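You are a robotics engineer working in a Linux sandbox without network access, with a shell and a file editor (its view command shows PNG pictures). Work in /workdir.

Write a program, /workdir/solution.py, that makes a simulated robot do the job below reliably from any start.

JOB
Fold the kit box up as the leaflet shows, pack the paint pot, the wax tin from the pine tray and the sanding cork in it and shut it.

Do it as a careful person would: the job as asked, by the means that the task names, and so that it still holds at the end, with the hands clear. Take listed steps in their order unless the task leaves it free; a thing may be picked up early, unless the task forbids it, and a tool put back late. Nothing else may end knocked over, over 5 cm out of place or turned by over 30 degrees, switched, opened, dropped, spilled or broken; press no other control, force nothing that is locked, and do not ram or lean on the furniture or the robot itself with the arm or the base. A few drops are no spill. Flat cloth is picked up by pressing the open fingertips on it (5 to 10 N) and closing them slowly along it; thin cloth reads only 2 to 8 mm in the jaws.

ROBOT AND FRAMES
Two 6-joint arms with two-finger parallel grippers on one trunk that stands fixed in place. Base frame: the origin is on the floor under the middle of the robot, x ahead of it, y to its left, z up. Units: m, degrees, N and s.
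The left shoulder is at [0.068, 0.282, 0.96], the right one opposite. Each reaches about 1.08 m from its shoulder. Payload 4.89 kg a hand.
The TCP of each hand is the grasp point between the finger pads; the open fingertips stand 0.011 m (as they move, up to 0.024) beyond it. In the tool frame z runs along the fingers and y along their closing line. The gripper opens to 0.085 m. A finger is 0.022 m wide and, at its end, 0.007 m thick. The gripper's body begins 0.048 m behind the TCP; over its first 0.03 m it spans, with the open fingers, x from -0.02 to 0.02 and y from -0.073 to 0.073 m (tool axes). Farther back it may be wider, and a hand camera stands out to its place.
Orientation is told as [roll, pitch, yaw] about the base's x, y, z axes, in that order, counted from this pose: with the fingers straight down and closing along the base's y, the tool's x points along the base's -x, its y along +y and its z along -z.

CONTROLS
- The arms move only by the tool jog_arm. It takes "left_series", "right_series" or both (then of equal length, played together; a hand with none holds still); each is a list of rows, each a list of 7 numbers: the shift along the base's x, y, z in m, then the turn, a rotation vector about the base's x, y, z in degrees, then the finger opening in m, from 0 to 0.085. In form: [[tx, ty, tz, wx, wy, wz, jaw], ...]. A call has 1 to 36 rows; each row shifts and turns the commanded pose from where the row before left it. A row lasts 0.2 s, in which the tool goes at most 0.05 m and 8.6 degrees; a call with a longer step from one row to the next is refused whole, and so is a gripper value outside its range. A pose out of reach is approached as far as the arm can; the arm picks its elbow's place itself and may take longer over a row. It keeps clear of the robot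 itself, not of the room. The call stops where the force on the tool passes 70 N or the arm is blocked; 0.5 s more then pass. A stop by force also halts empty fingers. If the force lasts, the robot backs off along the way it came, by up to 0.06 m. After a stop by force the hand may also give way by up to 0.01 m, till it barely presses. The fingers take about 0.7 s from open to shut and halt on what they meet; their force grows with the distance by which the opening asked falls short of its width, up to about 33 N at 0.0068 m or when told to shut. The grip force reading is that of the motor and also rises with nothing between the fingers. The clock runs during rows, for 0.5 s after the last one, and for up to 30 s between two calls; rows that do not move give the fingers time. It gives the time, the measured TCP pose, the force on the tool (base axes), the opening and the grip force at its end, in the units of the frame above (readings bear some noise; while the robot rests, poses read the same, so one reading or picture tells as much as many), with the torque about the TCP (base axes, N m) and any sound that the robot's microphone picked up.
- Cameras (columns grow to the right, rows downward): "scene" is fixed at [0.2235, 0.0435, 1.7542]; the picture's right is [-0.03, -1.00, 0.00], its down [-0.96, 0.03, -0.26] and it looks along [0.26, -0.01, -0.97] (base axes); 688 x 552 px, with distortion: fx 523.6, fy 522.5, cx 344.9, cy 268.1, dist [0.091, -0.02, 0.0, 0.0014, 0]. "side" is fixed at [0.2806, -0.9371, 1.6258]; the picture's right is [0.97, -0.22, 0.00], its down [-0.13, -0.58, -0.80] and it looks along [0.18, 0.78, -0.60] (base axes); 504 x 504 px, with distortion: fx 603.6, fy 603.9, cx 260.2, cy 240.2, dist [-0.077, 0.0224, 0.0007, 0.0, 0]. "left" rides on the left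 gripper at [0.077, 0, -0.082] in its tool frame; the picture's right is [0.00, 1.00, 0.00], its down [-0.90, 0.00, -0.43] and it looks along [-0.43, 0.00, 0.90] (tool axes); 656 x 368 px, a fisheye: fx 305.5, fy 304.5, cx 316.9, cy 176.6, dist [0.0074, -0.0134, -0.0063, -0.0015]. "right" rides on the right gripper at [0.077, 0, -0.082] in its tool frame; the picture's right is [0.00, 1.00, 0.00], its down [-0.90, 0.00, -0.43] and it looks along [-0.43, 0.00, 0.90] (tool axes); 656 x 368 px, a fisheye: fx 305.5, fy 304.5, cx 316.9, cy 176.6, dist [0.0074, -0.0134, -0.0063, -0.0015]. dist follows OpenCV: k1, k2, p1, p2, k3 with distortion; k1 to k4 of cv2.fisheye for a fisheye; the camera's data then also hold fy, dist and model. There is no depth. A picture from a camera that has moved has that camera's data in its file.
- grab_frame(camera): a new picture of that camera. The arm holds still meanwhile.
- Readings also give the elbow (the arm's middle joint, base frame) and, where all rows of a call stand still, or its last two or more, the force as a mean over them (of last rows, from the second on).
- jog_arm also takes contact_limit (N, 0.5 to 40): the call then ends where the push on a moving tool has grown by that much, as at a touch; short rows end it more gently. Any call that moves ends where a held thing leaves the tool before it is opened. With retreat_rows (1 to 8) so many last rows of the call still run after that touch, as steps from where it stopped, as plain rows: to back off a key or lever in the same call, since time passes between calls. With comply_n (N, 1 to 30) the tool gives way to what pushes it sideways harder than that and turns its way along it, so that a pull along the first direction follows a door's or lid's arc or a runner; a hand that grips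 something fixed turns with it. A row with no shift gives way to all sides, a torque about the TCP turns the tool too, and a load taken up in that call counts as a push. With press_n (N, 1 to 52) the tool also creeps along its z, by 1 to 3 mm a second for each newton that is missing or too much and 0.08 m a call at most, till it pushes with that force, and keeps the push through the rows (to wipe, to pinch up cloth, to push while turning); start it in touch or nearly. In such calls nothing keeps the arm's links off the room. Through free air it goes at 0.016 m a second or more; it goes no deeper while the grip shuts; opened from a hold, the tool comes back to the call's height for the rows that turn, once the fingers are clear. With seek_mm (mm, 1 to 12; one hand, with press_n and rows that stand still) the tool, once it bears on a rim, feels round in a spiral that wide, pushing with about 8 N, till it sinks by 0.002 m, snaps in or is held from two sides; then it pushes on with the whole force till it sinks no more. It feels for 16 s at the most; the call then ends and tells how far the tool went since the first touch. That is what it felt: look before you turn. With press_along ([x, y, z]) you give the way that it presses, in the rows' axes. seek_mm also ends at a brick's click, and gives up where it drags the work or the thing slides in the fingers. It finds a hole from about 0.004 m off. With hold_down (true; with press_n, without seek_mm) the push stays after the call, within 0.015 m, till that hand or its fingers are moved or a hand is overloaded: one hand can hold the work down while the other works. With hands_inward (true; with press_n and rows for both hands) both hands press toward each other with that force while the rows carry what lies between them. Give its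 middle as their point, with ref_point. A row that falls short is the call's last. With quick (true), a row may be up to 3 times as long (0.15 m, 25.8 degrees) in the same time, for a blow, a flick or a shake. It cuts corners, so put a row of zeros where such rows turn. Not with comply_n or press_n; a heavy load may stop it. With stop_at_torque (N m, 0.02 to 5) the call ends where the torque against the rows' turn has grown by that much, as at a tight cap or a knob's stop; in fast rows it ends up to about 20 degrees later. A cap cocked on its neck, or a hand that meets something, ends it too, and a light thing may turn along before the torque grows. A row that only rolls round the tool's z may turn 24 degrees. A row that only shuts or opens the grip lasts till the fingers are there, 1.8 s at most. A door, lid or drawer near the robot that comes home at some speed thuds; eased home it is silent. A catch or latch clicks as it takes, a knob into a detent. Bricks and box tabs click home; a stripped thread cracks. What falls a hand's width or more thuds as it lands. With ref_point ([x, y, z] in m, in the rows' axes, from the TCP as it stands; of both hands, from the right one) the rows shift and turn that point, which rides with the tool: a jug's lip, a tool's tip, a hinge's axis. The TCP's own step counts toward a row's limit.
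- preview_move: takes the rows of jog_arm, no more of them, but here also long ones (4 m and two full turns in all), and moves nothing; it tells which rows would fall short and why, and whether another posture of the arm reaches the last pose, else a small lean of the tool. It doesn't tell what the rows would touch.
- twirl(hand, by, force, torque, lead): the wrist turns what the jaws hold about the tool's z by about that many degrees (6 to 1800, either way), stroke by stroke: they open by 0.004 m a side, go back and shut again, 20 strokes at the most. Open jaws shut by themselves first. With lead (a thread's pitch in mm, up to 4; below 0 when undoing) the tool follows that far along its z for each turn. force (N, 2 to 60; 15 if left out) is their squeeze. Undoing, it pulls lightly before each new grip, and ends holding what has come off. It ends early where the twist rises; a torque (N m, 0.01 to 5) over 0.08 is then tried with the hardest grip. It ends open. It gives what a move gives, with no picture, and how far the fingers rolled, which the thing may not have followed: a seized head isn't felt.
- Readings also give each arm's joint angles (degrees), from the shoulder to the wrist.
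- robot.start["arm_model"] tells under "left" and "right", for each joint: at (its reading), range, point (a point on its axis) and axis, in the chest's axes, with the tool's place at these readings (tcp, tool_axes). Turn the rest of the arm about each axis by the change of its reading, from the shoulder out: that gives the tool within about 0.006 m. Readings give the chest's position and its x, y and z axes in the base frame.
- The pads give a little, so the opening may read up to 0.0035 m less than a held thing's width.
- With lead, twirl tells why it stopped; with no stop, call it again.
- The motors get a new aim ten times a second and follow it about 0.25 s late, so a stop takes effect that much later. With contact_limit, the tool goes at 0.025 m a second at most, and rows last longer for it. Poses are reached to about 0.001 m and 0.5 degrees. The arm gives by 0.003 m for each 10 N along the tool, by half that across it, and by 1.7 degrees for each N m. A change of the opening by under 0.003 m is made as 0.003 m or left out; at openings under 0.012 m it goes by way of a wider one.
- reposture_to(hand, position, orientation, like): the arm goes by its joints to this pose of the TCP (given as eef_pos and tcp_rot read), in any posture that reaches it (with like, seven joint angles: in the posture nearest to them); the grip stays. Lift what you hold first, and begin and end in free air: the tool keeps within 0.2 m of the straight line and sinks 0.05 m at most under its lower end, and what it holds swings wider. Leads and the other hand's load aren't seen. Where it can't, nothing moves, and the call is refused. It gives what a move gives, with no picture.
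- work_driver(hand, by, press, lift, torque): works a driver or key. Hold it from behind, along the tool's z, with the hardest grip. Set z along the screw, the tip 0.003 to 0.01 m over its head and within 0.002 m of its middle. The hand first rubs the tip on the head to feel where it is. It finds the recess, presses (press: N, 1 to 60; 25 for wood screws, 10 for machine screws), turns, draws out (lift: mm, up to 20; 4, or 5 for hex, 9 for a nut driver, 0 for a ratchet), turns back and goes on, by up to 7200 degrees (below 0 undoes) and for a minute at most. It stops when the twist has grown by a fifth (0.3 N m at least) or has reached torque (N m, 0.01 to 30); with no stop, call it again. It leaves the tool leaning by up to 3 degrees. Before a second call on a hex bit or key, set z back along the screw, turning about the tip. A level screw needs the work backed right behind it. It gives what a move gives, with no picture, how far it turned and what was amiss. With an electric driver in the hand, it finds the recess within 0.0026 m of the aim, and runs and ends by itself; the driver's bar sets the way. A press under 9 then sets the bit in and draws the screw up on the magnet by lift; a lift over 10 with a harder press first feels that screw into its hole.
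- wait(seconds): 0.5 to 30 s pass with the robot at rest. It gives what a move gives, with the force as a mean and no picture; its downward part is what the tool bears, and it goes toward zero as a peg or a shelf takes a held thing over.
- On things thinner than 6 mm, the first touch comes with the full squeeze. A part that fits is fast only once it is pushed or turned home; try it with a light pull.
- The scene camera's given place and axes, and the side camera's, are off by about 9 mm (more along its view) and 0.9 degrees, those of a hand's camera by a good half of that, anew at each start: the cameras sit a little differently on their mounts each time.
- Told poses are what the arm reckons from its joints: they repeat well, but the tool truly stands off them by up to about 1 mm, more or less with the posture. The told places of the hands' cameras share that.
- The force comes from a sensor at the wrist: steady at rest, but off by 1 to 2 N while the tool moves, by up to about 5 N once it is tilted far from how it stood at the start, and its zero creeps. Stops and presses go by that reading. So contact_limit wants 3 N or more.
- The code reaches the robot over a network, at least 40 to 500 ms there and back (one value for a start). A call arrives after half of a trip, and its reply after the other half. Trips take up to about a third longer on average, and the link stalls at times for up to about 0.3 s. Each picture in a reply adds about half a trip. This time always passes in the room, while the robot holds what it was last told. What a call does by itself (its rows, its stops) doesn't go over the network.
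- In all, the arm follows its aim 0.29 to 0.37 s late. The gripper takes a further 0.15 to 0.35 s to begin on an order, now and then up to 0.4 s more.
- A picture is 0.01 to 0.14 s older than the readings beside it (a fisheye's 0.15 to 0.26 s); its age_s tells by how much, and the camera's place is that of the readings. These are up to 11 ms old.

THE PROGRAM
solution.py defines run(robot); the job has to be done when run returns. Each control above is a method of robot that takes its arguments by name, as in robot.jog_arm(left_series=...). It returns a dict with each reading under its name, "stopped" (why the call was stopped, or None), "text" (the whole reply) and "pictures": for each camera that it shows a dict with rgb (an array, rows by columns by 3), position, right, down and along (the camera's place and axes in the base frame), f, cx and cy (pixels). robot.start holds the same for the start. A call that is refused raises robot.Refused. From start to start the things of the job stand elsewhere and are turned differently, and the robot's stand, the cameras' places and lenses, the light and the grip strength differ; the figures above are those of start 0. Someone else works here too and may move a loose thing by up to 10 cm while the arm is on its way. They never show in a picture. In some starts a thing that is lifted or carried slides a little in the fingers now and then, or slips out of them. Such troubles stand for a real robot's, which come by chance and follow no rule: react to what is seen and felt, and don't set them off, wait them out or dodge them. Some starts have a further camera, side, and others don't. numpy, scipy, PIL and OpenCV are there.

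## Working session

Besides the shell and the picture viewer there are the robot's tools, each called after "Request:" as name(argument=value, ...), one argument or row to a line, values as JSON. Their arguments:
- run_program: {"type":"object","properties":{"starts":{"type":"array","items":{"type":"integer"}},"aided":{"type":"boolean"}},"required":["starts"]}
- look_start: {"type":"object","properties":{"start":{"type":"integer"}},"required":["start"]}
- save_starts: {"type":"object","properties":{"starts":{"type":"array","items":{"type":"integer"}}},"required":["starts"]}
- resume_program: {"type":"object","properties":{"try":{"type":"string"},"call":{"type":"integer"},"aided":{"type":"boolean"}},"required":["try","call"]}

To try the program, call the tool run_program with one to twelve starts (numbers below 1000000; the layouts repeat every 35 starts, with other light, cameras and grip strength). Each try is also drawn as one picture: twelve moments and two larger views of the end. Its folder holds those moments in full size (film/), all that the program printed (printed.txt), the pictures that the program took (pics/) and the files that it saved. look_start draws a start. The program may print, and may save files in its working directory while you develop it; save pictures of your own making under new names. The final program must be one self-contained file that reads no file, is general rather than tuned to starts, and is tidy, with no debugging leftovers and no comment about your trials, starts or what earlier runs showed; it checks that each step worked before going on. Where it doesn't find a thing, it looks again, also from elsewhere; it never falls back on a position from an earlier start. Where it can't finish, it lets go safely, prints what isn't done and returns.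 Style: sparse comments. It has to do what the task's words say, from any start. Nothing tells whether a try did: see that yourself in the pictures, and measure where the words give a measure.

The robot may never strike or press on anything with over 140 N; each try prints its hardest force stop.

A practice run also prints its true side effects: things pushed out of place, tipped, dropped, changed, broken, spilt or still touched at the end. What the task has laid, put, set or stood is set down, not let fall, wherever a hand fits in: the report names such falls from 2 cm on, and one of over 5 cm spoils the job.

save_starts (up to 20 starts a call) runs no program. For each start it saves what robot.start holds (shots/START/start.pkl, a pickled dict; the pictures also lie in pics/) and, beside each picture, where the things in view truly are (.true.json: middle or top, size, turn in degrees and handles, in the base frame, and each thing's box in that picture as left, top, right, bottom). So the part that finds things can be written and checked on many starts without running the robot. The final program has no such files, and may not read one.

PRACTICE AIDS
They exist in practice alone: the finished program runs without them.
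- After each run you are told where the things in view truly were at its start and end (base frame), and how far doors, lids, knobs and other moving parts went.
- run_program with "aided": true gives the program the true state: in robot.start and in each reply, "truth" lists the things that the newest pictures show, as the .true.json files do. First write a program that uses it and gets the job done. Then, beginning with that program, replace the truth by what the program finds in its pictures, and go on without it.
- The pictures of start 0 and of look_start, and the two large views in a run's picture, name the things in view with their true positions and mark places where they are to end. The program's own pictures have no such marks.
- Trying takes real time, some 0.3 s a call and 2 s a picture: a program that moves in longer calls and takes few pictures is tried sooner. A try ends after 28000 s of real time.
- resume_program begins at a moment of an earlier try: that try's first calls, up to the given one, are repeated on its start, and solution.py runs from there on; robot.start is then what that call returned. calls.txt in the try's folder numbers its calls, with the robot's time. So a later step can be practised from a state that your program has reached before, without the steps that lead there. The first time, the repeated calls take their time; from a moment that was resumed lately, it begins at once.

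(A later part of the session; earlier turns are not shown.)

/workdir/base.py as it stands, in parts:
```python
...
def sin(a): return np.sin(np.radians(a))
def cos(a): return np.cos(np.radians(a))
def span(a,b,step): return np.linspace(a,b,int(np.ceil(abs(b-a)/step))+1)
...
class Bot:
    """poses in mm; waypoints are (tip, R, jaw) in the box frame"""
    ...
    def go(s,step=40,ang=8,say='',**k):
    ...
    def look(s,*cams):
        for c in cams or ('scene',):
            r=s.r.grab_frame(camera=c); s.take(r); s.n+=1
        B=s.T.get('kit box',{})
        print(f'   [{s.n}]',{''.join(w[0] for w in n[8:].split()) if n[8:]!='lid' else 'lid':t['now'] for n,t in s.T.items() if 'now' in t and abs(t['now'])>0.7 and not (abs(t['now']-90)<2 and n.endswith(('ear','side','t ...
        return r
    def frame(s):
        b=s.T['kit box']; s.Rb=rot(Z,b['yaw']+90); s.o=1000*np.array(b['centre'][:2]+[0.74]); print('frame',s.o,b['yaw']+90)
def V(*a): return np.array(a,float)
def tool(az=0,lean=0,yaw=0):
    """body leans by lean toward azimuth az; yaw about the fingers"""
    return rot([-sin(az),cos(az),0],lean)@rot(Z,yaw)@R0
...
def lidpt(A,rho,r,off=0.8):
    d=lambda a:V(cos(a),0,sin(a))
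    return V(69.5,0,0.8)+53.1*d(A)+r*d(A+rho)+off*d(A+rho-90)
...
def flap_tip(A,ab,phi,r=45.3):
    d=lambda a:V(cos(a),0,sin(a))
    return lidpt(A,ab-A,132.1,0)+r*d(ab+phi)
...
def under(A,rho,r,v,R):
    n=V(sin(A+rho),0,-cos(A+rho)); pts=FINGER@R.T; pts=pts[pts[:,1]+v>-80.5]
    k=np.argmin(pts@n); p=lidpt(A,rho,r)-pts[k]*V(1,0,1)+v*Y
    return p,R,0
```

```bash
cd /workdir
cat > e.py <<'EOF'
def run(robot):
    b=Bot(robot); b.frame(); h='right'
    R=tool(yaw=90); p=V(-67.1,-20,30)
    b.go(right=[(p+80*Z,R,20),(p,R,20),(p,R,0)])
    b.go(right=[(p,R,0)]*2+[(p+80*X,R,0)],step=15)
    p=p+80*X
    b.go(right=[(p,R,20)]*3+[(p+80*Z,R,20),(V(20,-160,150),R,0)]); b.look('scene'); b.frame()
    def push(ab):
        I=lambda *y:np.interp(ab,[25,50,100,120,137,150],y)
        A=I(22,43,88,89.5,89.5,89)
        return under(A,ab-A,I(118,115,115,102,85,68),0,tool(0,I(35,38,40,38,32,22),90))
    p,R,j=push(25); print(p)
    RL=tool(180,30)
    b.go(left=[(V(-60,120,150),tool(180,10),70),(V(-90,0,120),RL,70),(V(-67,0,66),RL,70)],right=[(V(230,-160,170),tool(0,20,90),0),(p+V(40,0,50),R,0),(p+V(15,0,0),R,0)])
    b.go(left=[(V(-67,0,66),RL,70)]*5,press_n=18,press_along=[0,0,-1],hold_down=True,say='brace')
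    for a,c in((25,50),(50,75),(75,100),(100,120),(120,137)):
        b.go(right=[push(x) for x in span(a,c,5)],say='up'); b.look(h)
    b.go(left=[(V(-78,0,66),RL,70),(V(-125,0,100),RL,70),(V(-125,0,120),tool(),0)]); b.look('left')
    b.go(right=[push(x) for x in span(137,150,3)[1:]],say='150'); b.look('left')
    def astride(ab,lam,j):
        e=V(-cos(lam),0,sin(lam))
        return lidpt(89,ab-89,62,0.8+7*max(0,sin(180-ab-lam)))-e*j/2,tool(0,lam,90),j
    def wrench(ab,j=70):
        rear=V(71.3,0,40); n=V(sin(ab),0,-cos(ab))
        lam=180-ab+np.degrees(np.arcsin((lidpt(89,ab-89,62)-rear)@n/j))
        return rear+V(-cos(lam),0,sin(lam))*j/2,tool(0,lam,90),j
    b.go(right=[astride(150,22,j) for j in span(0,85,8)]+[astride(150,22,85)]*2+[astride(150,l,85) for l in (30,36,40)]+[wrench(150)]*3,step=6,say='wrench'); b.look('left','side')
    def guide(ab,phi,lean=0): return flap_tip(89,ab,phi)+V(-11.5,0,-13),tool(180,lean),0
    p0=guide(150,48)[0]
    way=[(p0+V(-13,0,15),tool(),0)]+[guide(np.interp(f,[48,103],[150,152]),f,np.interp(f,[70,103],[0,6])) for f in span(48,103,6)]
    print(way[-1][0])
    b.go(left=way[:1]); b.look('left')
    for a,c in((1,3),(3,6),(6,20)):
        b.go(left=way[a:c],step=5,say='tuck'); b.look('left')
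    t=way[-1][0]; t[2]=max(t[2],59)
    for ab,du,lean in((157,-1,9),(162,-3,12),(168,-4,14)):
        b.go(left=[(t+V(du,0,1),tool(180,lean),0)]*2,right=[wrench(ab-2.5),wrench(ab)],step=4,say='lower'); b.look('left')
    b.go(left=[(t+V(-35,0,10),tool(180,14),0)],step=8); b.look('left')
    b.go(right=[wrench(ab) for ab in span(168,181,2)],step=4,say='home'); b.look('left')
    robot.wait(seconds=10)
    p,R,j=wrench(181)
    b.go(right=[(p+V(3,0,12),R,78),(p+V(10,0,60),R,78)],step=4); b.look('left')
    b.go(right=[(V(0,-200,170),tool(yaw=90),0)],left=[(V(-100,0,150),tool(),70),(V(50,200,200),tool(),70)])
    b.look('side','scene'); robot.wait(seconds=20); b.look('side')
EOF
cat base.py e.py > solution.py
```

```text
(no output)
```

Request:
resume_program(
  try="026_start29",
  call=257,
  aided=true,
)

```text
start 29: the program ran to its end; ended at 582 s after 50 calls; force stops 0; side effects: none; picture: runs/029_start29/film.png
truly, at the start (base frame, m): kit box middle [0.446, 0.186, 0.741], turned -90.0 degrees; paint pot middle [0.308, -0.203, 0.756], turned -24.0 degrees; kit box inside top [0.447, 0.186, 0.742], turned -90.0 degrees; wax tin middle [0.339, -0.134, 0.754], turned -24.0 degrees; sanding cork middle [0.371, -0.063, 0.754], turned -24.0 degrees; kit box left lid wing middle [0.638, 0.286, 0.741], turned to 0.0 degrees (shut 90.0, open 0.0); kit box lid middle [0.635, 0.186, 0.741], turned to 0.0 degrees (shut 90.0, open 0.0); kit box left back ear middle [0.542, 0.296, 0.741], turned to 0.0 degrees (shut 90.0, open 0.0); kit box back wall middle [0.542, 0.186, 0.741], turned to -0.0 degrees (shut 90.0, open 0.0); kit box lid flap middle [0.723, 0.186, 0.741], turned to 0.0 degrees (shut 90.0, open 0.0); kit box right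 lid wing middle [0.638, 0.085, 0.741], turned to 0.0 degrees (shut 90.0, open 0.0); kit box right back ear middle [0.541, 0.076, 0.741], turned to 0.0 degrees (shut 90.0, open 0.0); kit box left side middle [0.446, 0.296, 0.741], turned to -0.0 degrees (shut 90.0, open 0.0); pine tray middle [0.34, -0.132, 0.746], turned -24.0 degrees; yellow t-shirt middle [0.889, 0.306, 0.775], its own corners (two of the hem, then the upper outer ends) [[0.913, 0.246, 0.741], [0.866, 0.297, 0.741], [0.9, 0.412, 0.741], [0.928, 0.33, 0.741]], the middle of its top edge [0.91, 0.322, 0.817], 17% lying open; kit box right side middle [0.446, 0.076, 0.741], turned to -0.0 degrees (shut 90.0, open 0.0)
truly, at the end (base frame, m): kit box middle [0.465, 0.186, 0.741], turned -90.0 degrees; paint pot middle [0.438, 0.219, 0.754], turned -91.0 degrees; kit box inside top [0.466, 0.186, 0.742], turned -90.0 degrees; wax tin middle [0.5, 0.215, 0.752], turned -91.0 degrees; sanding cork middle [0.464, 0.154, 0.752], turned -1.0 degrees; kit box right side middle [0.464, 0.102, 0.768], turned to 89.3 degrees (shut 90.0, open 0.0); kit box left lid wing middle [0.625, 0.266, 0.827], turned to 87.1 degrees (shut 90.0, open 0.0); kit box left side middle [0.465, 0.27, 0.768], turned to 89.3 degrees (shut 90.0, open 0.0); kit box right lid wing middle [0.624, 0.104, 0.827], turned to 87.8 degrees (shut 90.0, open 0.0); kit box right back ear middle [0.531, 0.13, 0.768], turned to 89.7 degrees (shut 90.0, open 0.0); kit box left back ear middle [0.532, 0.241, 0.768], turned to 89.6 degrees (shut 90.0, open 0.0); kit box wall top middle [0.397, 0.187, 0.794], turned to 87.2 degrees (shut 90.0, open 0.0); pine tray middle [0.34, -0.132, 0.746], turned -24.0 degrees; kit box inner wall middle [0.4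, 0.187, 0.768], turned to 92.1 degrees (shut 90.0, open 0.0); kit box front wall middle [0.395, 0.187, 0.768], turned to 89.5 degrees (shut 90.0, open 0.0); kit box lid middle [0.633, 0.185, 0.808], turned to -1.2 degrees (shut 90.0, open 0.0)
truly, parts that move: kit box left lid wing turns from 90 (shut) to 0 (open) degrees: 0 at the start, 0 to 87.1 on the way, 87.1 at the end; kit box lid turns from 90 (shut) to 0 (open) degrees: 0 at the start, -1.2 to 0 on the way, -1.2 at the end; kit box left back ear turns from 90 (shut) to 0 (open) degrees: 0 at the start, 0 to 89.6 on the way, 89.6 at the end; kit box back wall turns from 90 (shut) to 0 (open) degrees: -0 at the start, -0 to 34.9 on the way, 34.8 at the end; kit box lid flap turns from 90 (shut) to 0 (open) degrees: 0 at the start, 0 to 48.7 on the way, 48.7 at the end; kit box right lid wing turns from 90 (shut) to 0 (open) degrees: 0 at the start, 0 to 87.8 on the way, 87.8 at the end; kit box right back ear turns from 90 (shut) to 0 (open) degrees: 0 at the start, 0 to 89.8 on the way, 89.7 at the end; kit box left side turns from 90 (shut) to 0 (open) degrees: -0 at the start, -0 to 89.3 on the way, 89.3 at the end
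70.3  
   [24] {'wt': 87.2, 'bw': 34.8, 'rlw': 87.8, 'lid': -1.2, 'llw': 87.1, 'lf': 48.7, 'iw': 92.1} [ 3.  -1.9  1. ] -90.0 0
[-69.4   0.   59.2]
   [26] {'wt': 87.2, 'bw': 34.8, 'rlw': 87.8, 'lid': -1.2, 'llw': 87.1, 'lf': 48.7, 'iw': 92.1} [ 3.  -1.9  1. ] -90.0 0
[27] 527.9 tuck l tip [-97.5  -0.2  88. ] err [-0.3 -0.1 -0.3] F [-0.6 -0.2  0.1] jaw 0.0  
   [28] {'wt': 87.2, 'bw': 34.8, 'rlw': 87.8, 'lid': -1.2, 'llw': 87.1, 'lf': 48.7, 'iw': 92.1} [ 3.  -1.9  1. ] -90.0 0
[29] 529.6 tuck l tip [-90.9   0.3  75.4] err [-0.2  0.4 -0.3] F [0.  0.  0.1] jaw 0.0  
   [30] {'wt': 87.2, 'bw': 34.8, 'rlw': 87.8, 'lid': -1.2, 'llw': 87.1, 'lf': 48.7, 'iw': 92.1} [ 3.  -1.9  1. ] -90.0 0
[31] 532.0 tuck l tip [-69.6   0.1  58.8] err [-0.1  0.2 -0.3] F [-0.6  0.4 -0.1] jaw 0.0  
   [32] {'wt': 87.2, 'bw': 34.8, 'rlw': 87.8, 'lid': -1.2, 'llw': 87.1, 'lf': 48.7, 'iw': 92.1} [ 3.  -1.9  1. ] -90.0 0
[33] 533.5 lower l tip [-70.6  -0.   60.3] err [-0.1 -0.1  0.2] F [-0.   0.2 -0.2] jaw 0.0  
[33] 533.5 lower r tip [42.9  0.  60. ] err [0.7 0.1 0.5] F [-1.4  1.2 -0.6] jaw 70.3  
   [34] {'wt': 87.2, 'bw': 34.8, 'rlw': 87.8, 'lid': -1.2, 'llw': 87.1, 'lf': 48.7, 'iw': 92.1} [ 3.  -1.9  1. ] -90.0 0
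[35] 535.1 lower l tip [-72.8   0.2  60.3] err [-0.3  0.2  0.2] F [-0.   0.1 -0.4] jaw 0.0  
[35] 535.1 lower r tip [41.5  0.1 57.7] err [0.8 0.2 0.6] F [-1.3  0.4 -0.3] jaw 70.3  
   [36] {'wt': 87.2, 'bw': 34.8, 'rlw': 87.8, 'lid': -1.2, 'llw': 87.1, 'lf': 48.7, 'iw': 92.1} [ 3.  -1.9  1. ] -90.0 0
[37] 536.6 lower l tip [-73.3   0.1  60.4] err [0.1 0.2 0.3] F [-0.   0.3 -0.4] jaw 0.0  
[37] 536.6 lower r tip [40.   0.1 54.2] err [0.8 0.1 0.1] F [-0.9  0.8 -0.1] jaw 70.3  
   [38] {'wt': 87.2, 'bw': 34.8, 'rlw': 87.8, 'lid': -1.2, 'llw': 87.1, 'lf': 48.7, 'iw': 92.1} [ 3.  -1.9  1. ] -90.0 0
   [40] {'wt': 87.2, 'bw': 34.8, 'rlw': 87.8, 'lid': -1.2, 'llw': 87.1, 'lf': 48.7, 'iw': 92.1} [ 3.  -1.9  1. ] -90.0 0
[41] 541.5 home r tip [37.8  0.1 47. ] err [0.8 0.1 0.2] F [-0.   0.6 -0.1] jaw 70.3  
   [42] {'wt': 87.2, 'bw': 34.8, 'rlw': 87.8, 'lid': -1.2, 'llw': 87.1, 'lf': 48.7, 'iw': 92.1} [ 3.  -1.9  1. ] -90.0 0
   [44] {'wt': 87.2, 'bw': 34.8, 'rlw': 87.8, 'lid': -1.2, 'llw': 87.1, 'lf': 48.7, 'iw': 92.1} [ 3.  -1.9  1. ] -90.0 0
   [47] {'wt': 87.2, 'bw': 34.8, 'rlw': 87.8, 'lid': -1.2, 'llw': 87.1, 'lf': 48.7, 'iw': 92.1} [ 3.  -1.9  1. ] -90.0 0
   [48] {'wt': 87.2, 'bw': 34.8, 'rlw': 87.8, 'lid': -1.2, 'llw': 87.1, 'lf': 48.7, 'iw': 92.1} [ 3.  -1.9  1. ] -90.0 0
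```

```bash
cd /workdir && cut -c1-200 runs/029_start29/printed.txt | head -32
```

```text
frame [382. 190. 740.] -1.0
   [4] {'wt': 87.2, 'bw': 34.8, 'rlw': 87.8, 'lid': -1.2, 'llw': 87.1} [80.  -0.6  1. ] -91.0 0
frame [462. 188. 740.] -1.0
[215.    0.   32.4]
[5] 502.1  l tip [-72.1  71.6 138.4] err [-2.  71.6 73.8] F [-0.   0.3  0.4] jaw 70.1  
[5] 502.1  r tip [ 235.8 -107.5  140.3] err [   1.9 -107.6  110.2] F [-1.   0.3 -0.7] jaw 0.0  
[6] 504.3 brace l tip [-67.3   2.6  53.3] err [ -0.4   2.4 -12.8] F [-3.2  7.5 17.3] jaw 72.5  
[7] 505.4 up r tip [ 232.9 -101.7  133.1] err [  58.3 -101.9   48.3] F [-1.2  0.3 -0.3] jaw 0.0  
   [8] {'wt': 87.2, 'bw': 34.8, 'rlw': 87.8, 'lid': -1.2, 'llw': 87.1, 'lf': 48.7, 'iw': 92.0} [ 1. -1.  1.] -91.0 0
[9] 506.7 up r tip [226.3 -94.5 128.6] err [ 93.6 -94.7 -15.9] F [-1.4  0.4 -0.1] jaw 0.0  
   [10] {'wt': 87.2, 'bw': 34.8, 'rlw': 87.8, 'lid': -1.2, 'llw': 87.1, 'lf': 48.7, 'iw': 92.0} [ 1. -1.  1.] -91.0 0
[11] 508.1 up r tip [216.8 -87.7 130.2] err [154.6 -88.1 -29.5] F [-1.   0.2 -0.1] jaw 0.0  
   [12] {'wt': 87.2, 'bw': 34.8, 'rlw': 87.8, 'lid': -1.2, 'llw': 87.1, 'lf': 48.7, 'iw': 92.0} [ 1. -1.  1.] -91.0 0
[13] 511.1 up r tip [ 25.3   0.4 138.6] err [0.2 0.4 0.2] F [-1.7  1.  -0.7] jaw 0.0  
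   [14] {'wt': 87.2, 'bw': 34.8, 'rlw': 87.8, 'lid': -1.2, 'llw': 87.1, 'lf': 48.7, 'iw': 92.0} [ 1. -1.  1.] -91.0 0
[15] 513.3 up r tip [ 14.2   0.6 108.9] err [0.  0.8 0.1] F [-1.2  0.7 -0.7] jaw 0.0  
   [16] {'wt': 87.2, 'bw': 34.8, 'rlw': 87.8, 'lid': -1.2, 'llw': 87.1, 'lf': 48.7, 'iw': 92.0} [ 1. -1.  1.] -91.0 0
[17] 514.7  l tip [-99.4  -1.6  75.2] err [ 13.6  -1.1 -48. ] F [ 0.2  0.7 -0.5] jaw 70.1 stopped in row 3 (left hand): the held thing left the tool; the comman 
   [19] {'wt': 87.2, 'bw': 34.8, 'rlw': 87.8, 'lid': -1.2, 'llw': 87.1, 'lf': 48.7, 'iw': 92.1} [ 3.  -1.9  1. ] -90.0 0
[20] 518.6 150 r tip [18.4  0.8 86.1] err [0.1 0.9 0.1] F [-0.8  0.4 -0.2] jaw 0.0  
   [21] {'wt': 87.2, 'bw': 34.8, 'rlw': 87.8, 'lid': -1.2, 'llw': 87.1, 'lf': 48.7, 'iw': 92.1} [ 3.  -1.9  1. ] -90.0 0
[22] 524.1 wrench r tip [45.1  0.2 63.1] err [0.6 0.3 0.5] F [-1.3  0.8 -0.5] jaw 70.3  
   [24] {'wt': 87.2, 'bw': 34.8, 'rlw': 87.8, 'lid': -1.2, 'llw': 87.1, 'lf': 48.7, 'iw': 92.1} [ 3.  -1.9  1. ] -90.0 0
[-69.4   0.   59.2]
   [26] {'wt': 87.2, 'bw': 34.8, 'rlw': 87.8, 'lid': -1.2, 'llw': 87.1, 'lf': 48.7, 'iw': 92.1} [ 3.  -1.9  1. ] -90.0 0
[27] 527.9 tuck l tip [-97.5  -0.2  88. ] err [-0.3 -0.1 -0.3] F [-0.6 -0.2  0.1] jaw 0.0  
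   [28] {'wt': 87.2, 'bw': 34.8, 'rlw': 87.8, 'lid': -1.2, 'llw': 87.1, 'lf': 48.7, 'iw': 92.1} [ 3.  -1.9  1. ] -90.0 0
[29] 529.6 tuck l tip [-90.9   0.3  75.4] err [-0.2  0.4 -0.3] F [0.  0.  0.1] jaw 0.0  
   [30] {'wt': 87.2, 'bw': 34.8, 'rlw': 87.8, 'lid': -1.2, 'llw': 87.1, 'lf': 48.7, 'iw': 92.1} [ 3.  -1.9  1. ] -90.0 0
[31] 532.0 tuck l tip [-69.6   0.1  58.8] err [-0.1  0.2 -0.3] F [-0.6  0.4 -0.1] jaw 0.0  
   [32] {'wt': 87.2, 'bw': 34.8, 'rlw': 87.8, 'lid': -1.2, 'llw': 87.1, 'lf': 48.7, 'iw': 92.1} [ 3.  -1.9  1. ] -90.0 0
[33] 533.5 lower l tip [-70.6  -0.   60.3] err [-0.1 -0.1  0.2] F [-0.   0.2 -0.2] jaw 0.0  
```

```bash
cd /workdir; ls; cat base.py
```

```text
a.png
b.png
base.py
e.py
lib.py
m0.png
m1.png
m2.png
mont.py
pics
runs
shots
solution.py
start0
tru.py
import numpy as np, pickle, time
from scipy.spatial.transform import Rotation as Rot
R0=np.diag([-1.,1,-1])
np.set_printoptions(suppress=True,precision=1,linewidth=200)
def R2rpy(R): return Rot.from_matrix(R@R0.T).as_euler('xyz',degrees=True)
def rpy2R(rpy): return Rot.from_euler('xyz',rpy,degrees=True).as_matrix()@R0
def rot(ax,deg):
    ax=np.asarray(ax,float); return Rot.from_rotvec(ax/np.linalg.norm(ax)*deg,degrees=True).as_matrix()
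X,Y,Z=np.eye(3)
def sin(a): return np.sin(np.radians(a))
def cos(a): return np.cos(np.radians(a))
def span(a,b,step): return np.linspace(a,b,int(np.ceil(abs(b-a)/step))+1)
def reach(jaw): return (np.sqrt(57.15**2-(jaw/2-5.5)**2)-32.9)
HANDS=('left','right')
class Bot:
    """poses in mm; waypoints are (tip, R, jaw) in the box frame"""
    def __init__(s,robot):
        s.r=robot; s.st=dict(robot.start); s.T={}; s.n=0
        s.take(robot.start)
        s.jaw={h:min(85,1000*s.st[h+'_opening']) for h in HANDS}
        s.cmd={}
        for h in HANDS: s.sync(h)
        s.o=np.zeros(3); s.Rb=np.eye(3)
    def take(s,r):
        s.st.update(r)
        tr=r.get('truth')
        if tr:
            for t in (tr['things'] if isinstance(tr,dict) else tr): s.T[t['name']]=t
    def pose(s,h): return 1000*np.array(s.st[h+'_eef_pos']),rpy2R(s.st[h+'_tcp_rot'])
    def F(s,h): return np.array(s.st[h+'_contact_force'])
    def sync(s,h):
        p,R=s.pose(h); f=R.T@s.F(h)
        s.cmd[h]=(p-R@(f*[.15,.15,.3]),R)
    def tip(s,h,cmd=False):
        p,R=s.cmd[h] if cmd else s.pose(h)
        return s.Rb.T@(p+R[:,2]*reach(s.jaw[h])-s.o)
    def ori(s,h): return s.Rb.T@s.cmd[h][1]
    def go(s,step=40,ang=8,say='',**k):
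        way={h:k.pop(h) for h in HANDS if h in k}
        if 'press_along' in k: k['press_along']=[float(x) for x in s.Rb@np.array(k['press_along'],float)]
        n=max(len(w) for w in way.values())
        todo=[{h:(s.o+s.Rb@np.asarray(w[min(i,len(w)-1)][0],float),s.Rb@w[min(i,len(w)-1)][1],w[min(i,len(w)-1)][2]) for h,w in way.items()} for i in range(n)]
        for h in way:
            p,R=s.pose(h)
            if np.linalg.norm(s.F(h))<2.5 and np.linalg.norm(p-s.cmd[h][0])>1.5: s.cmd[h]=(p,R)
        while todo:
            cur={h:(s.cmd[h][0]+s.cmd[h][1][:,2]*reach(s.jaw[h]),s.cmd[h][1],s.jaw[h]) for h in way}
            fine=[]
            for goal in todo:
                w={h:Rot.from_matrix(goal[h][1]@cur[h][1].T).as_rotvec(degrees=True) for h in way}
                m=max([1]+[int(np.ceil(max(np.linalg.norm(goal[h][0]-cur[h][0])/step,np.linalg.norm(w[h])/ang)-1e-6)) for h in way])
                for q in np.arange(1,m+1)/m:
                    fine.append({h:(cur[h][0]+(goal[h][0]-cur[h][0])*q,Rot.from_rotvec(w[h]*q,degrees=True).as_matrix()@cur[h][1],cur[h][2]+(goal[h][2]-cur[h][2])*q) for h in way})
                cur=goal
            rows={h:[] for h in way}
            for goal in fine[:36]:
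                for h in way:
                    t,R,j=goal[h]; p=t-R[:,2]*reach(j)
                    w=Rot.from_matrix(R@s.cmd[h][1].T).as_rotvec(degrees=True)
                    rows[h].append([float(x) for x in list((p-s.cmd[h][0])/1000)+list(w)+[min(0.085,max(0,j/1000))]])
                    s.cmd[h]=(p,R); s.jaw[h]=j
            r=s.r.jog_arm(**{h+'_series':rows[h] for h in way},**k); s.take(r); s.n+=1
            todo=fine[36:]; stop=r['stopped'] or ''
            for h in way:
                err=s.Rb.T@(s.pose(h)[0]-s.cmd[h][0])
                if stop or 'press_n' in k: s.sync(h)
                extra=[l for l in r['text'].split('\n') if not l.startswith(('left','right','time','chest','stopped','stops so'))]
                if (say and not todo) or (stop and 'changed by' not in stop) or extra or (np.abs(err).max()>5 and np.linalg.norm(s.F(h))<5 and not stop and 'press_n' not in k):
                    print(f"[{s.n}] {s.st['time_s']} {say} {h[0]} tip",s.tip(h),'err',err,'F',s.Rb.T@s.F(h),'jaw',round(s.st[h+'_opening']*1000,1),stop[:70],extra or '')
            if 'left the tool' in stop:
                i=int(stop.split('row ')[1].split()[0]); todo=fine[i:]
                for h in way: s.jaw[h]=fine[i-1][h][2]
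            elif 'changed by' in stop: break
            elif stop:
                s.look('side','scene','left','right'); raise RuntimeError(stop)
        return r
    def look(s,*cams):
        for c in cams or ('scene',):
            r=s.r.grab_frame(camera=c); s.take(r); s.n+=1
        B=s.T.get('kit box',{})
        print(f'   [{s.n}]',{''.join(w[0] for w in n[8:].split()) if n[8:]!='lid' else 'lid':t['now'] for n,t in s.T.items() if 'now' in t and abs(t['now'])>0.7 and not (abs(t['now']-90)<2 and n.endswith(('ear','side','top','front wall','inner wall')))},s.Rb.T@(1000*np.array(B.get('centre'))-s.o),B.get('yaw'),B.get('tilt'))
        return r
    def frame(s):
        b=s.T['kit box']; s.Rb=rot(Z,b['yaw']+90); s.o=1000*np.array(b['centre'][:2]+[0.74]); print('frame',s.o,b['yaw']+90)
def V(*a): return np.array(a,float)
def tool(az=0,lean=0,yaw=0):
    """body leans by lean toward azimuth az; yaw about the fingers"""
    return rot([-sin(az),cos(az),0],lean)@rot(Z,yaw)@R0
def other(h): return 'left' if h=='right' else 'right'
def hold(b,h,u,v,R,n=38):
    b.go(**{h:[(V(u,v,80),R,0),(V(u,v,7),R,0)]})
    f0=b.Rb.T@b.F(h); d=V(0,0,0)
    for _ in range(3):
        t=b.tip(h,True)
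        b.go(**{h:[(t+d,R,0)]*(5 if _==0 else 3)},press_n=n,press_along=[0,0,-1],hold_down=True)
        f=b.Rb.T@b.F(h)-f0; d=V(f[0],f[1],0)/4
        if np.hypot(*f[:2])<3 and f[2]>n-8: break
def up(b,h,w=90,jaw=None):
    t=b.tip(h); b.go(**{h:[(V(t[0],t[1],w),b.ori(h),b.jaw[h] if jaw is None else jaw)]})
def azim(d): return np.degrees(np.arctan2(d[1],d[0]))
def pry(b,h,hinge,out,L,R,top=72,push=14):
    """lift a flat panel by friction on its edge; returns where the edge was felt"""
    p=hinge+out*(L+11+5)
    b.go(**{h:[(p+90*Z,R,0),(p+5*Z,R,0)]})
    f0=b.Rb.T@b.F(h)
    b.go(**{h:[(p-6*Z,R,0)]},step=2,contact_limit=4)
    p[2]=b.tip(h)[2]-0.7
    t=p-out*7
    b.go(**{h:[(p,R,0),(t,R,0)]},step=3)
    for _ in range(5):
        f=b.Rb.T@b.F(h)-f0
        if f@out>push-2: break
        t=t-out*min(3,(push-f@out)/3.3)
        b.go(**{h:[(t,R,0)]},step=1.5)
    felt=b.tip(h); pre=(felt-t)@out; print('  edge',felt,f,pre)
    hinge=hinge+out*((felt-hinge)@out-11-L)
    pre=max(pre,3.5)
    way=[(hinge+out*11+(out*cos(a)+Z*sin(a))*(L-pre)+Z*felt[2],R,0) for a in span(0,top,6)[1:]]
    b.go(**{h:way},say='pry')
    t=way[-1][0]
    b.go(**{h:[(t+Z*8+out*6,R,0),(hinge+out*(L+17)+Z*(L+6),R,0)]}); b.look(h)
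    return hinge
def fold_way(hinge,out,L,top,R,low=13):
    way=[]
    for a in list(span(20,90,7))+list(span(90,top,8)[1:]):
        d=out*cos(a)+Z*sin(a)
        if a<=90: p=hinge+L*d-Z*(low-1)+out*1.2
        else: p=hinge+Z*0.8+(L-low)*d+0.8*(out*sin(a)-Z*cos(a))
        way.append((p+out*11,R,0))
    return way
def crease(b,h,hinge,out,L,top,dwell,R):
    hinge=pry(b,h,hinge,out,L,R)
    way=fold_way(hinge,out,L,top,R)
    b.go(**{h:[(way[0][0]+out*4,R,0)]+way+way[-1:]*int(5*dwell)},say='fold'); b.look(h)
    b.go(**{h:way[:10:-2]+[(hinge+out*45+Z*(L-9),R,0),(hinge+out*45+Z*90,R,0)]}); b.look(h)
def chain(A,rho,r,off=0.8):
    """point on the outer face of the inner wall, r from its crease"""
    d=lambda a:V(-cos(a),0,sin(a))
    return V(-69.5,0,0.8)+53*d(A)+4.8*d(A+rho/2)+r*d(A+rho)+off*d(A+rho-90)
def front(b,h):
    R=tool(); out=-X; v=-10*Y
    du=pry(b,h,V(-125,0,0)+v,out,55,R,top=78)[0]+125; print('du',du)
    way=[]
    for A,rho in [(0,r) for r in span(18,50,8)]+[(A,50) for A in span(0,88,6)[1:]]:
        way.append(chain(A,rho,52.7)-Z*13 if A+rho<90 else chain(A,rho,40))
    way=[(p+v+X*(du-11),R,0) for p in way]
    way=[(way[0][0]-X*4,R,0)]+way
    for a,c in((0,6),(6,11),(11,16),(16,25)):
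        b.go(**{h:way[a:c]},say='front'); b.look(h)
    b.go(**{h:way[-1:]*10+[(V(-110,-10,115),R,0),(V(-165,-10,130),R,0)]}); b.look(h)
    v=-30*Y
    def grip(inner,lean,jaw,c):
        R=tool(180,lean,90); y=rot(-Y,lean)@X
        return (inner-y*(jaw/2+c)+v+X*du,R,jaw)
    way=[grip(chain(40,20,40),25,85,9)]
    b.go(**{h:[(way[0][0]+V(-15,0,50),)+way[0][1:],way[0]]})
    way=[grip(chain(A,rho,40),lean,85,7) for A,rho,lean in((55,25,25),(70,30,25),(82,35,22),(88,40,18),(89,50,14),(89,60,10),(89,75,10))]
    b.go(**{h:way},step=10,say='roll1'); b.look(h)
    def both(rho,r):
        p=chain(89,rho,r); lean=np.interp(rho,[100,150],[10,0])
        return grip(p,lean,max(0,(p[0]+71)/cos(lean)),0)
    way=[grip(chain(89,90,42),10,65,0)]+[both(rho,42) for rho in (100,110,120,130)]
    b.go(**{h:way},step=5,say='roll2'); b.look(h)
    b.go(**{h:[both(rho,40) for rho in (140,150,160,168)]},step=5,say='roll3'); b.look(h)
    p,R,j=both(176,38)
    b.go(**{h:[(p,R,j)]*3},step=5,say='roll4'); b.look(h)
    p=V(-67.1+du,-30,16)
    b.go(**{h:[(p,R,3)]*5},step=5,say='roll5'); b.look(h)
    b.go(**{h:[(p,R,30)]*3+[(p+Z*80,R,30)]}); b.look(h)
def ear(b,h,s,e,top=154,side=87,w=30,dwell=3):
    r=36; wall=83.5+w/np.tan(np.radians(side))
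    H=V(e*67.3,s*(83.5+(w+8)/np.tan(np.radians(side))),w)
    def axes(a): return V(e*cos(a),-s*sin(a),0),V(e*sin(a),s*cos(a),0)
    def wrench(a,slack=0):
        d,n=axes(a); y=V(e,0,0)
        for _ in range(4):
            x=np.cross(y,Z)
            f1=H+r*d+n*(11*abs(n@x)+3.5*abs(n@y)+1+slack)
            f2=V(e*26,s*(wall-1-slack-11*abs(x[1])-3.5*abs(y[1])),w)
            y=(f1-f2)/np.linalg.norm(f1-f2)
        yaw=azim(y*e)-90*s
        return ((f1+f2)/2,tool(yaw=(yaw+180)%360-180),min(85,np.linalg.norm(f1-f2)-7))
    p,R,j=wrench(-8,6)
    b.go(**{h:[(p+Z*60,R,j)]})
    b.go(**{h:[(p,R,j)]+[wrench(a) for a in span(0,100,8)]},step=15,say='wrench'); b.look(h)
    p,R,j=wrench(25,6)
    b.go(**{h:[wrench(a,3) for a in(80,60,40)]+[(p,R,j),(p+Z*55,R,j)]}); b.look(h)
    R=tool()
    def at(a):
        d,n=axes(a)
        return H+r*d+n*(11*abs(sin(a))+3.5*abs(cos(a))+1)
    way=[(at(a)+V(0,s*46,0),R,85) for a in span(20,115,12)]
    b.go(**{h:[(way[0][0]+Z*55,R,85)]+way},say='ear')
    gap=47*np.tan(np.radians(180-top))+2
    c=V(e*(67.3-36),H[1]+s*(1.5-gap/2),w)
    b.go(**{h:[(c,R,gap)]*(1+5*dwell)},step=3,say='pinch')
    b.look(h)
    b.go(**{h:way[::-1][:1]},step=4)
    b.go(**{h:way[::-1][1:6]+[(way[::-1][5][0]+Z*55,R,85)]})
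def lidpt(A,rho,r,off=0.8):
    d=lambda a:V(cos(a),0,sin(a))
    return V(69.5,0,0.8)+53.1*d(A)+r*d(A+rho)+off*d(A+rho-90)
def pack(b,name,width,spot):
    h='right'; T=b.T[name]; c=b.Rb.T@(1000*np.array(T['centre'])-b.o); print(name,T.get('size'),c,T['yaw'])
    yaw=T['yaw']-azim(b.Rb[:,0])+(0 if 'cork' in name else 90); yaw=(yaw+90)%180-90
    R=tool(yaw=yaw); p=V(c[0],c[1],14)
    b.go(right=[(p+Z*110,R,width+20),(p+Z*30,R,width+20)]); b.look(h)
    b.go(right=[(p,R,width+20)],step=15)
    b.go(right=[(p,R,width-8)],say='grip')
    R1=tool(); j=width-8
    b.go(right=[(p+Z*90,R,j),(V(*spot,104),R1,j),(V(*spot,18),R1,j)],step=30,say='over')
    b.go(right=[(V(*spot,6),R1,j)],step=2,contact_limit=4,say='down')
    t=b.tip(h)
    b.go(right=[(t,R1,width+6)]*2,say='open')
    b.go(right=[(t+Z*100,R1,width+6)],step=25); b.look(h)
FINGER=np.array([(x,y,-h) for x in(-11,0,11) for h in range(0,38) for y in((-7,7) if h<6 else(-12.5,12.5))],float)
def rod(A,rho,r,v,lean):
    R=tool(-90,lean,90); n=V(sin(A+rho),0,-cos(A+rho))
    pts=FINGER@R.T; pts=pts[pts[:,1]+v>-80.5]
    p=lidpt(A,rho,r)-n*(pts@n).min()+v*Y
    p[2]=max(p[2],11*sin(lean)+1)
    return p,R,0
def brace(b,n=20):
    R=tool(180,20)
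    b.go(left=[(V(-80,0,120),R,70),(V(-67,0,66),R,70)])
    b.go(left=[(V(-67,0,66),R,70)]*5,press_n=n,press_along=[0,0,-1],hold_down=True,say='brace')
def flap_tip(A,ab,phi,r=45.3):
    d=lambda a:V(cos(a),0,sin(a))
    return lidpt(A,ab-A,132.1,0)+r*d(ab+phi)
def rod2(ab,r=None):
    A=np.interp(ab,[14,35,75,108,124,140],[0,10,40,70,84,89])
    I=lambda *y:np.interp(ab,[14,40,60,90,110,130,150],y)
    R=tool(I(-90,-90,-90,-90,-60,0,0),I(33,35,38,38,38,35,24),90)
    v=I(-84,-79,-78,-76,-55,0,0); r=r or I(64,62,60,58,58,60,62)
    n=V(sin(ab),0,-cos(ab))
    pts=FINGER@R.T; pts=pts[pts[:,1]+v>-80.5]
    p=lidpt(A,ab-A,r)-n*(pts@n).min()+v*Y
    p[2]=max(p[2],11*sin(33)+1)
    return p,R,0
def under(A,rho,r,v,R):
    n=V(sin(A+rho),0,-cos(A+rho)); pts=FINGER@R.T; pts=pts[pts[:,1]+v>-80.5]
    k=np.argmin(pts@n); p=lidpt(A,rho,r)-pts[k]*V(1,0,1)+v*Y
    return p,R,0
```

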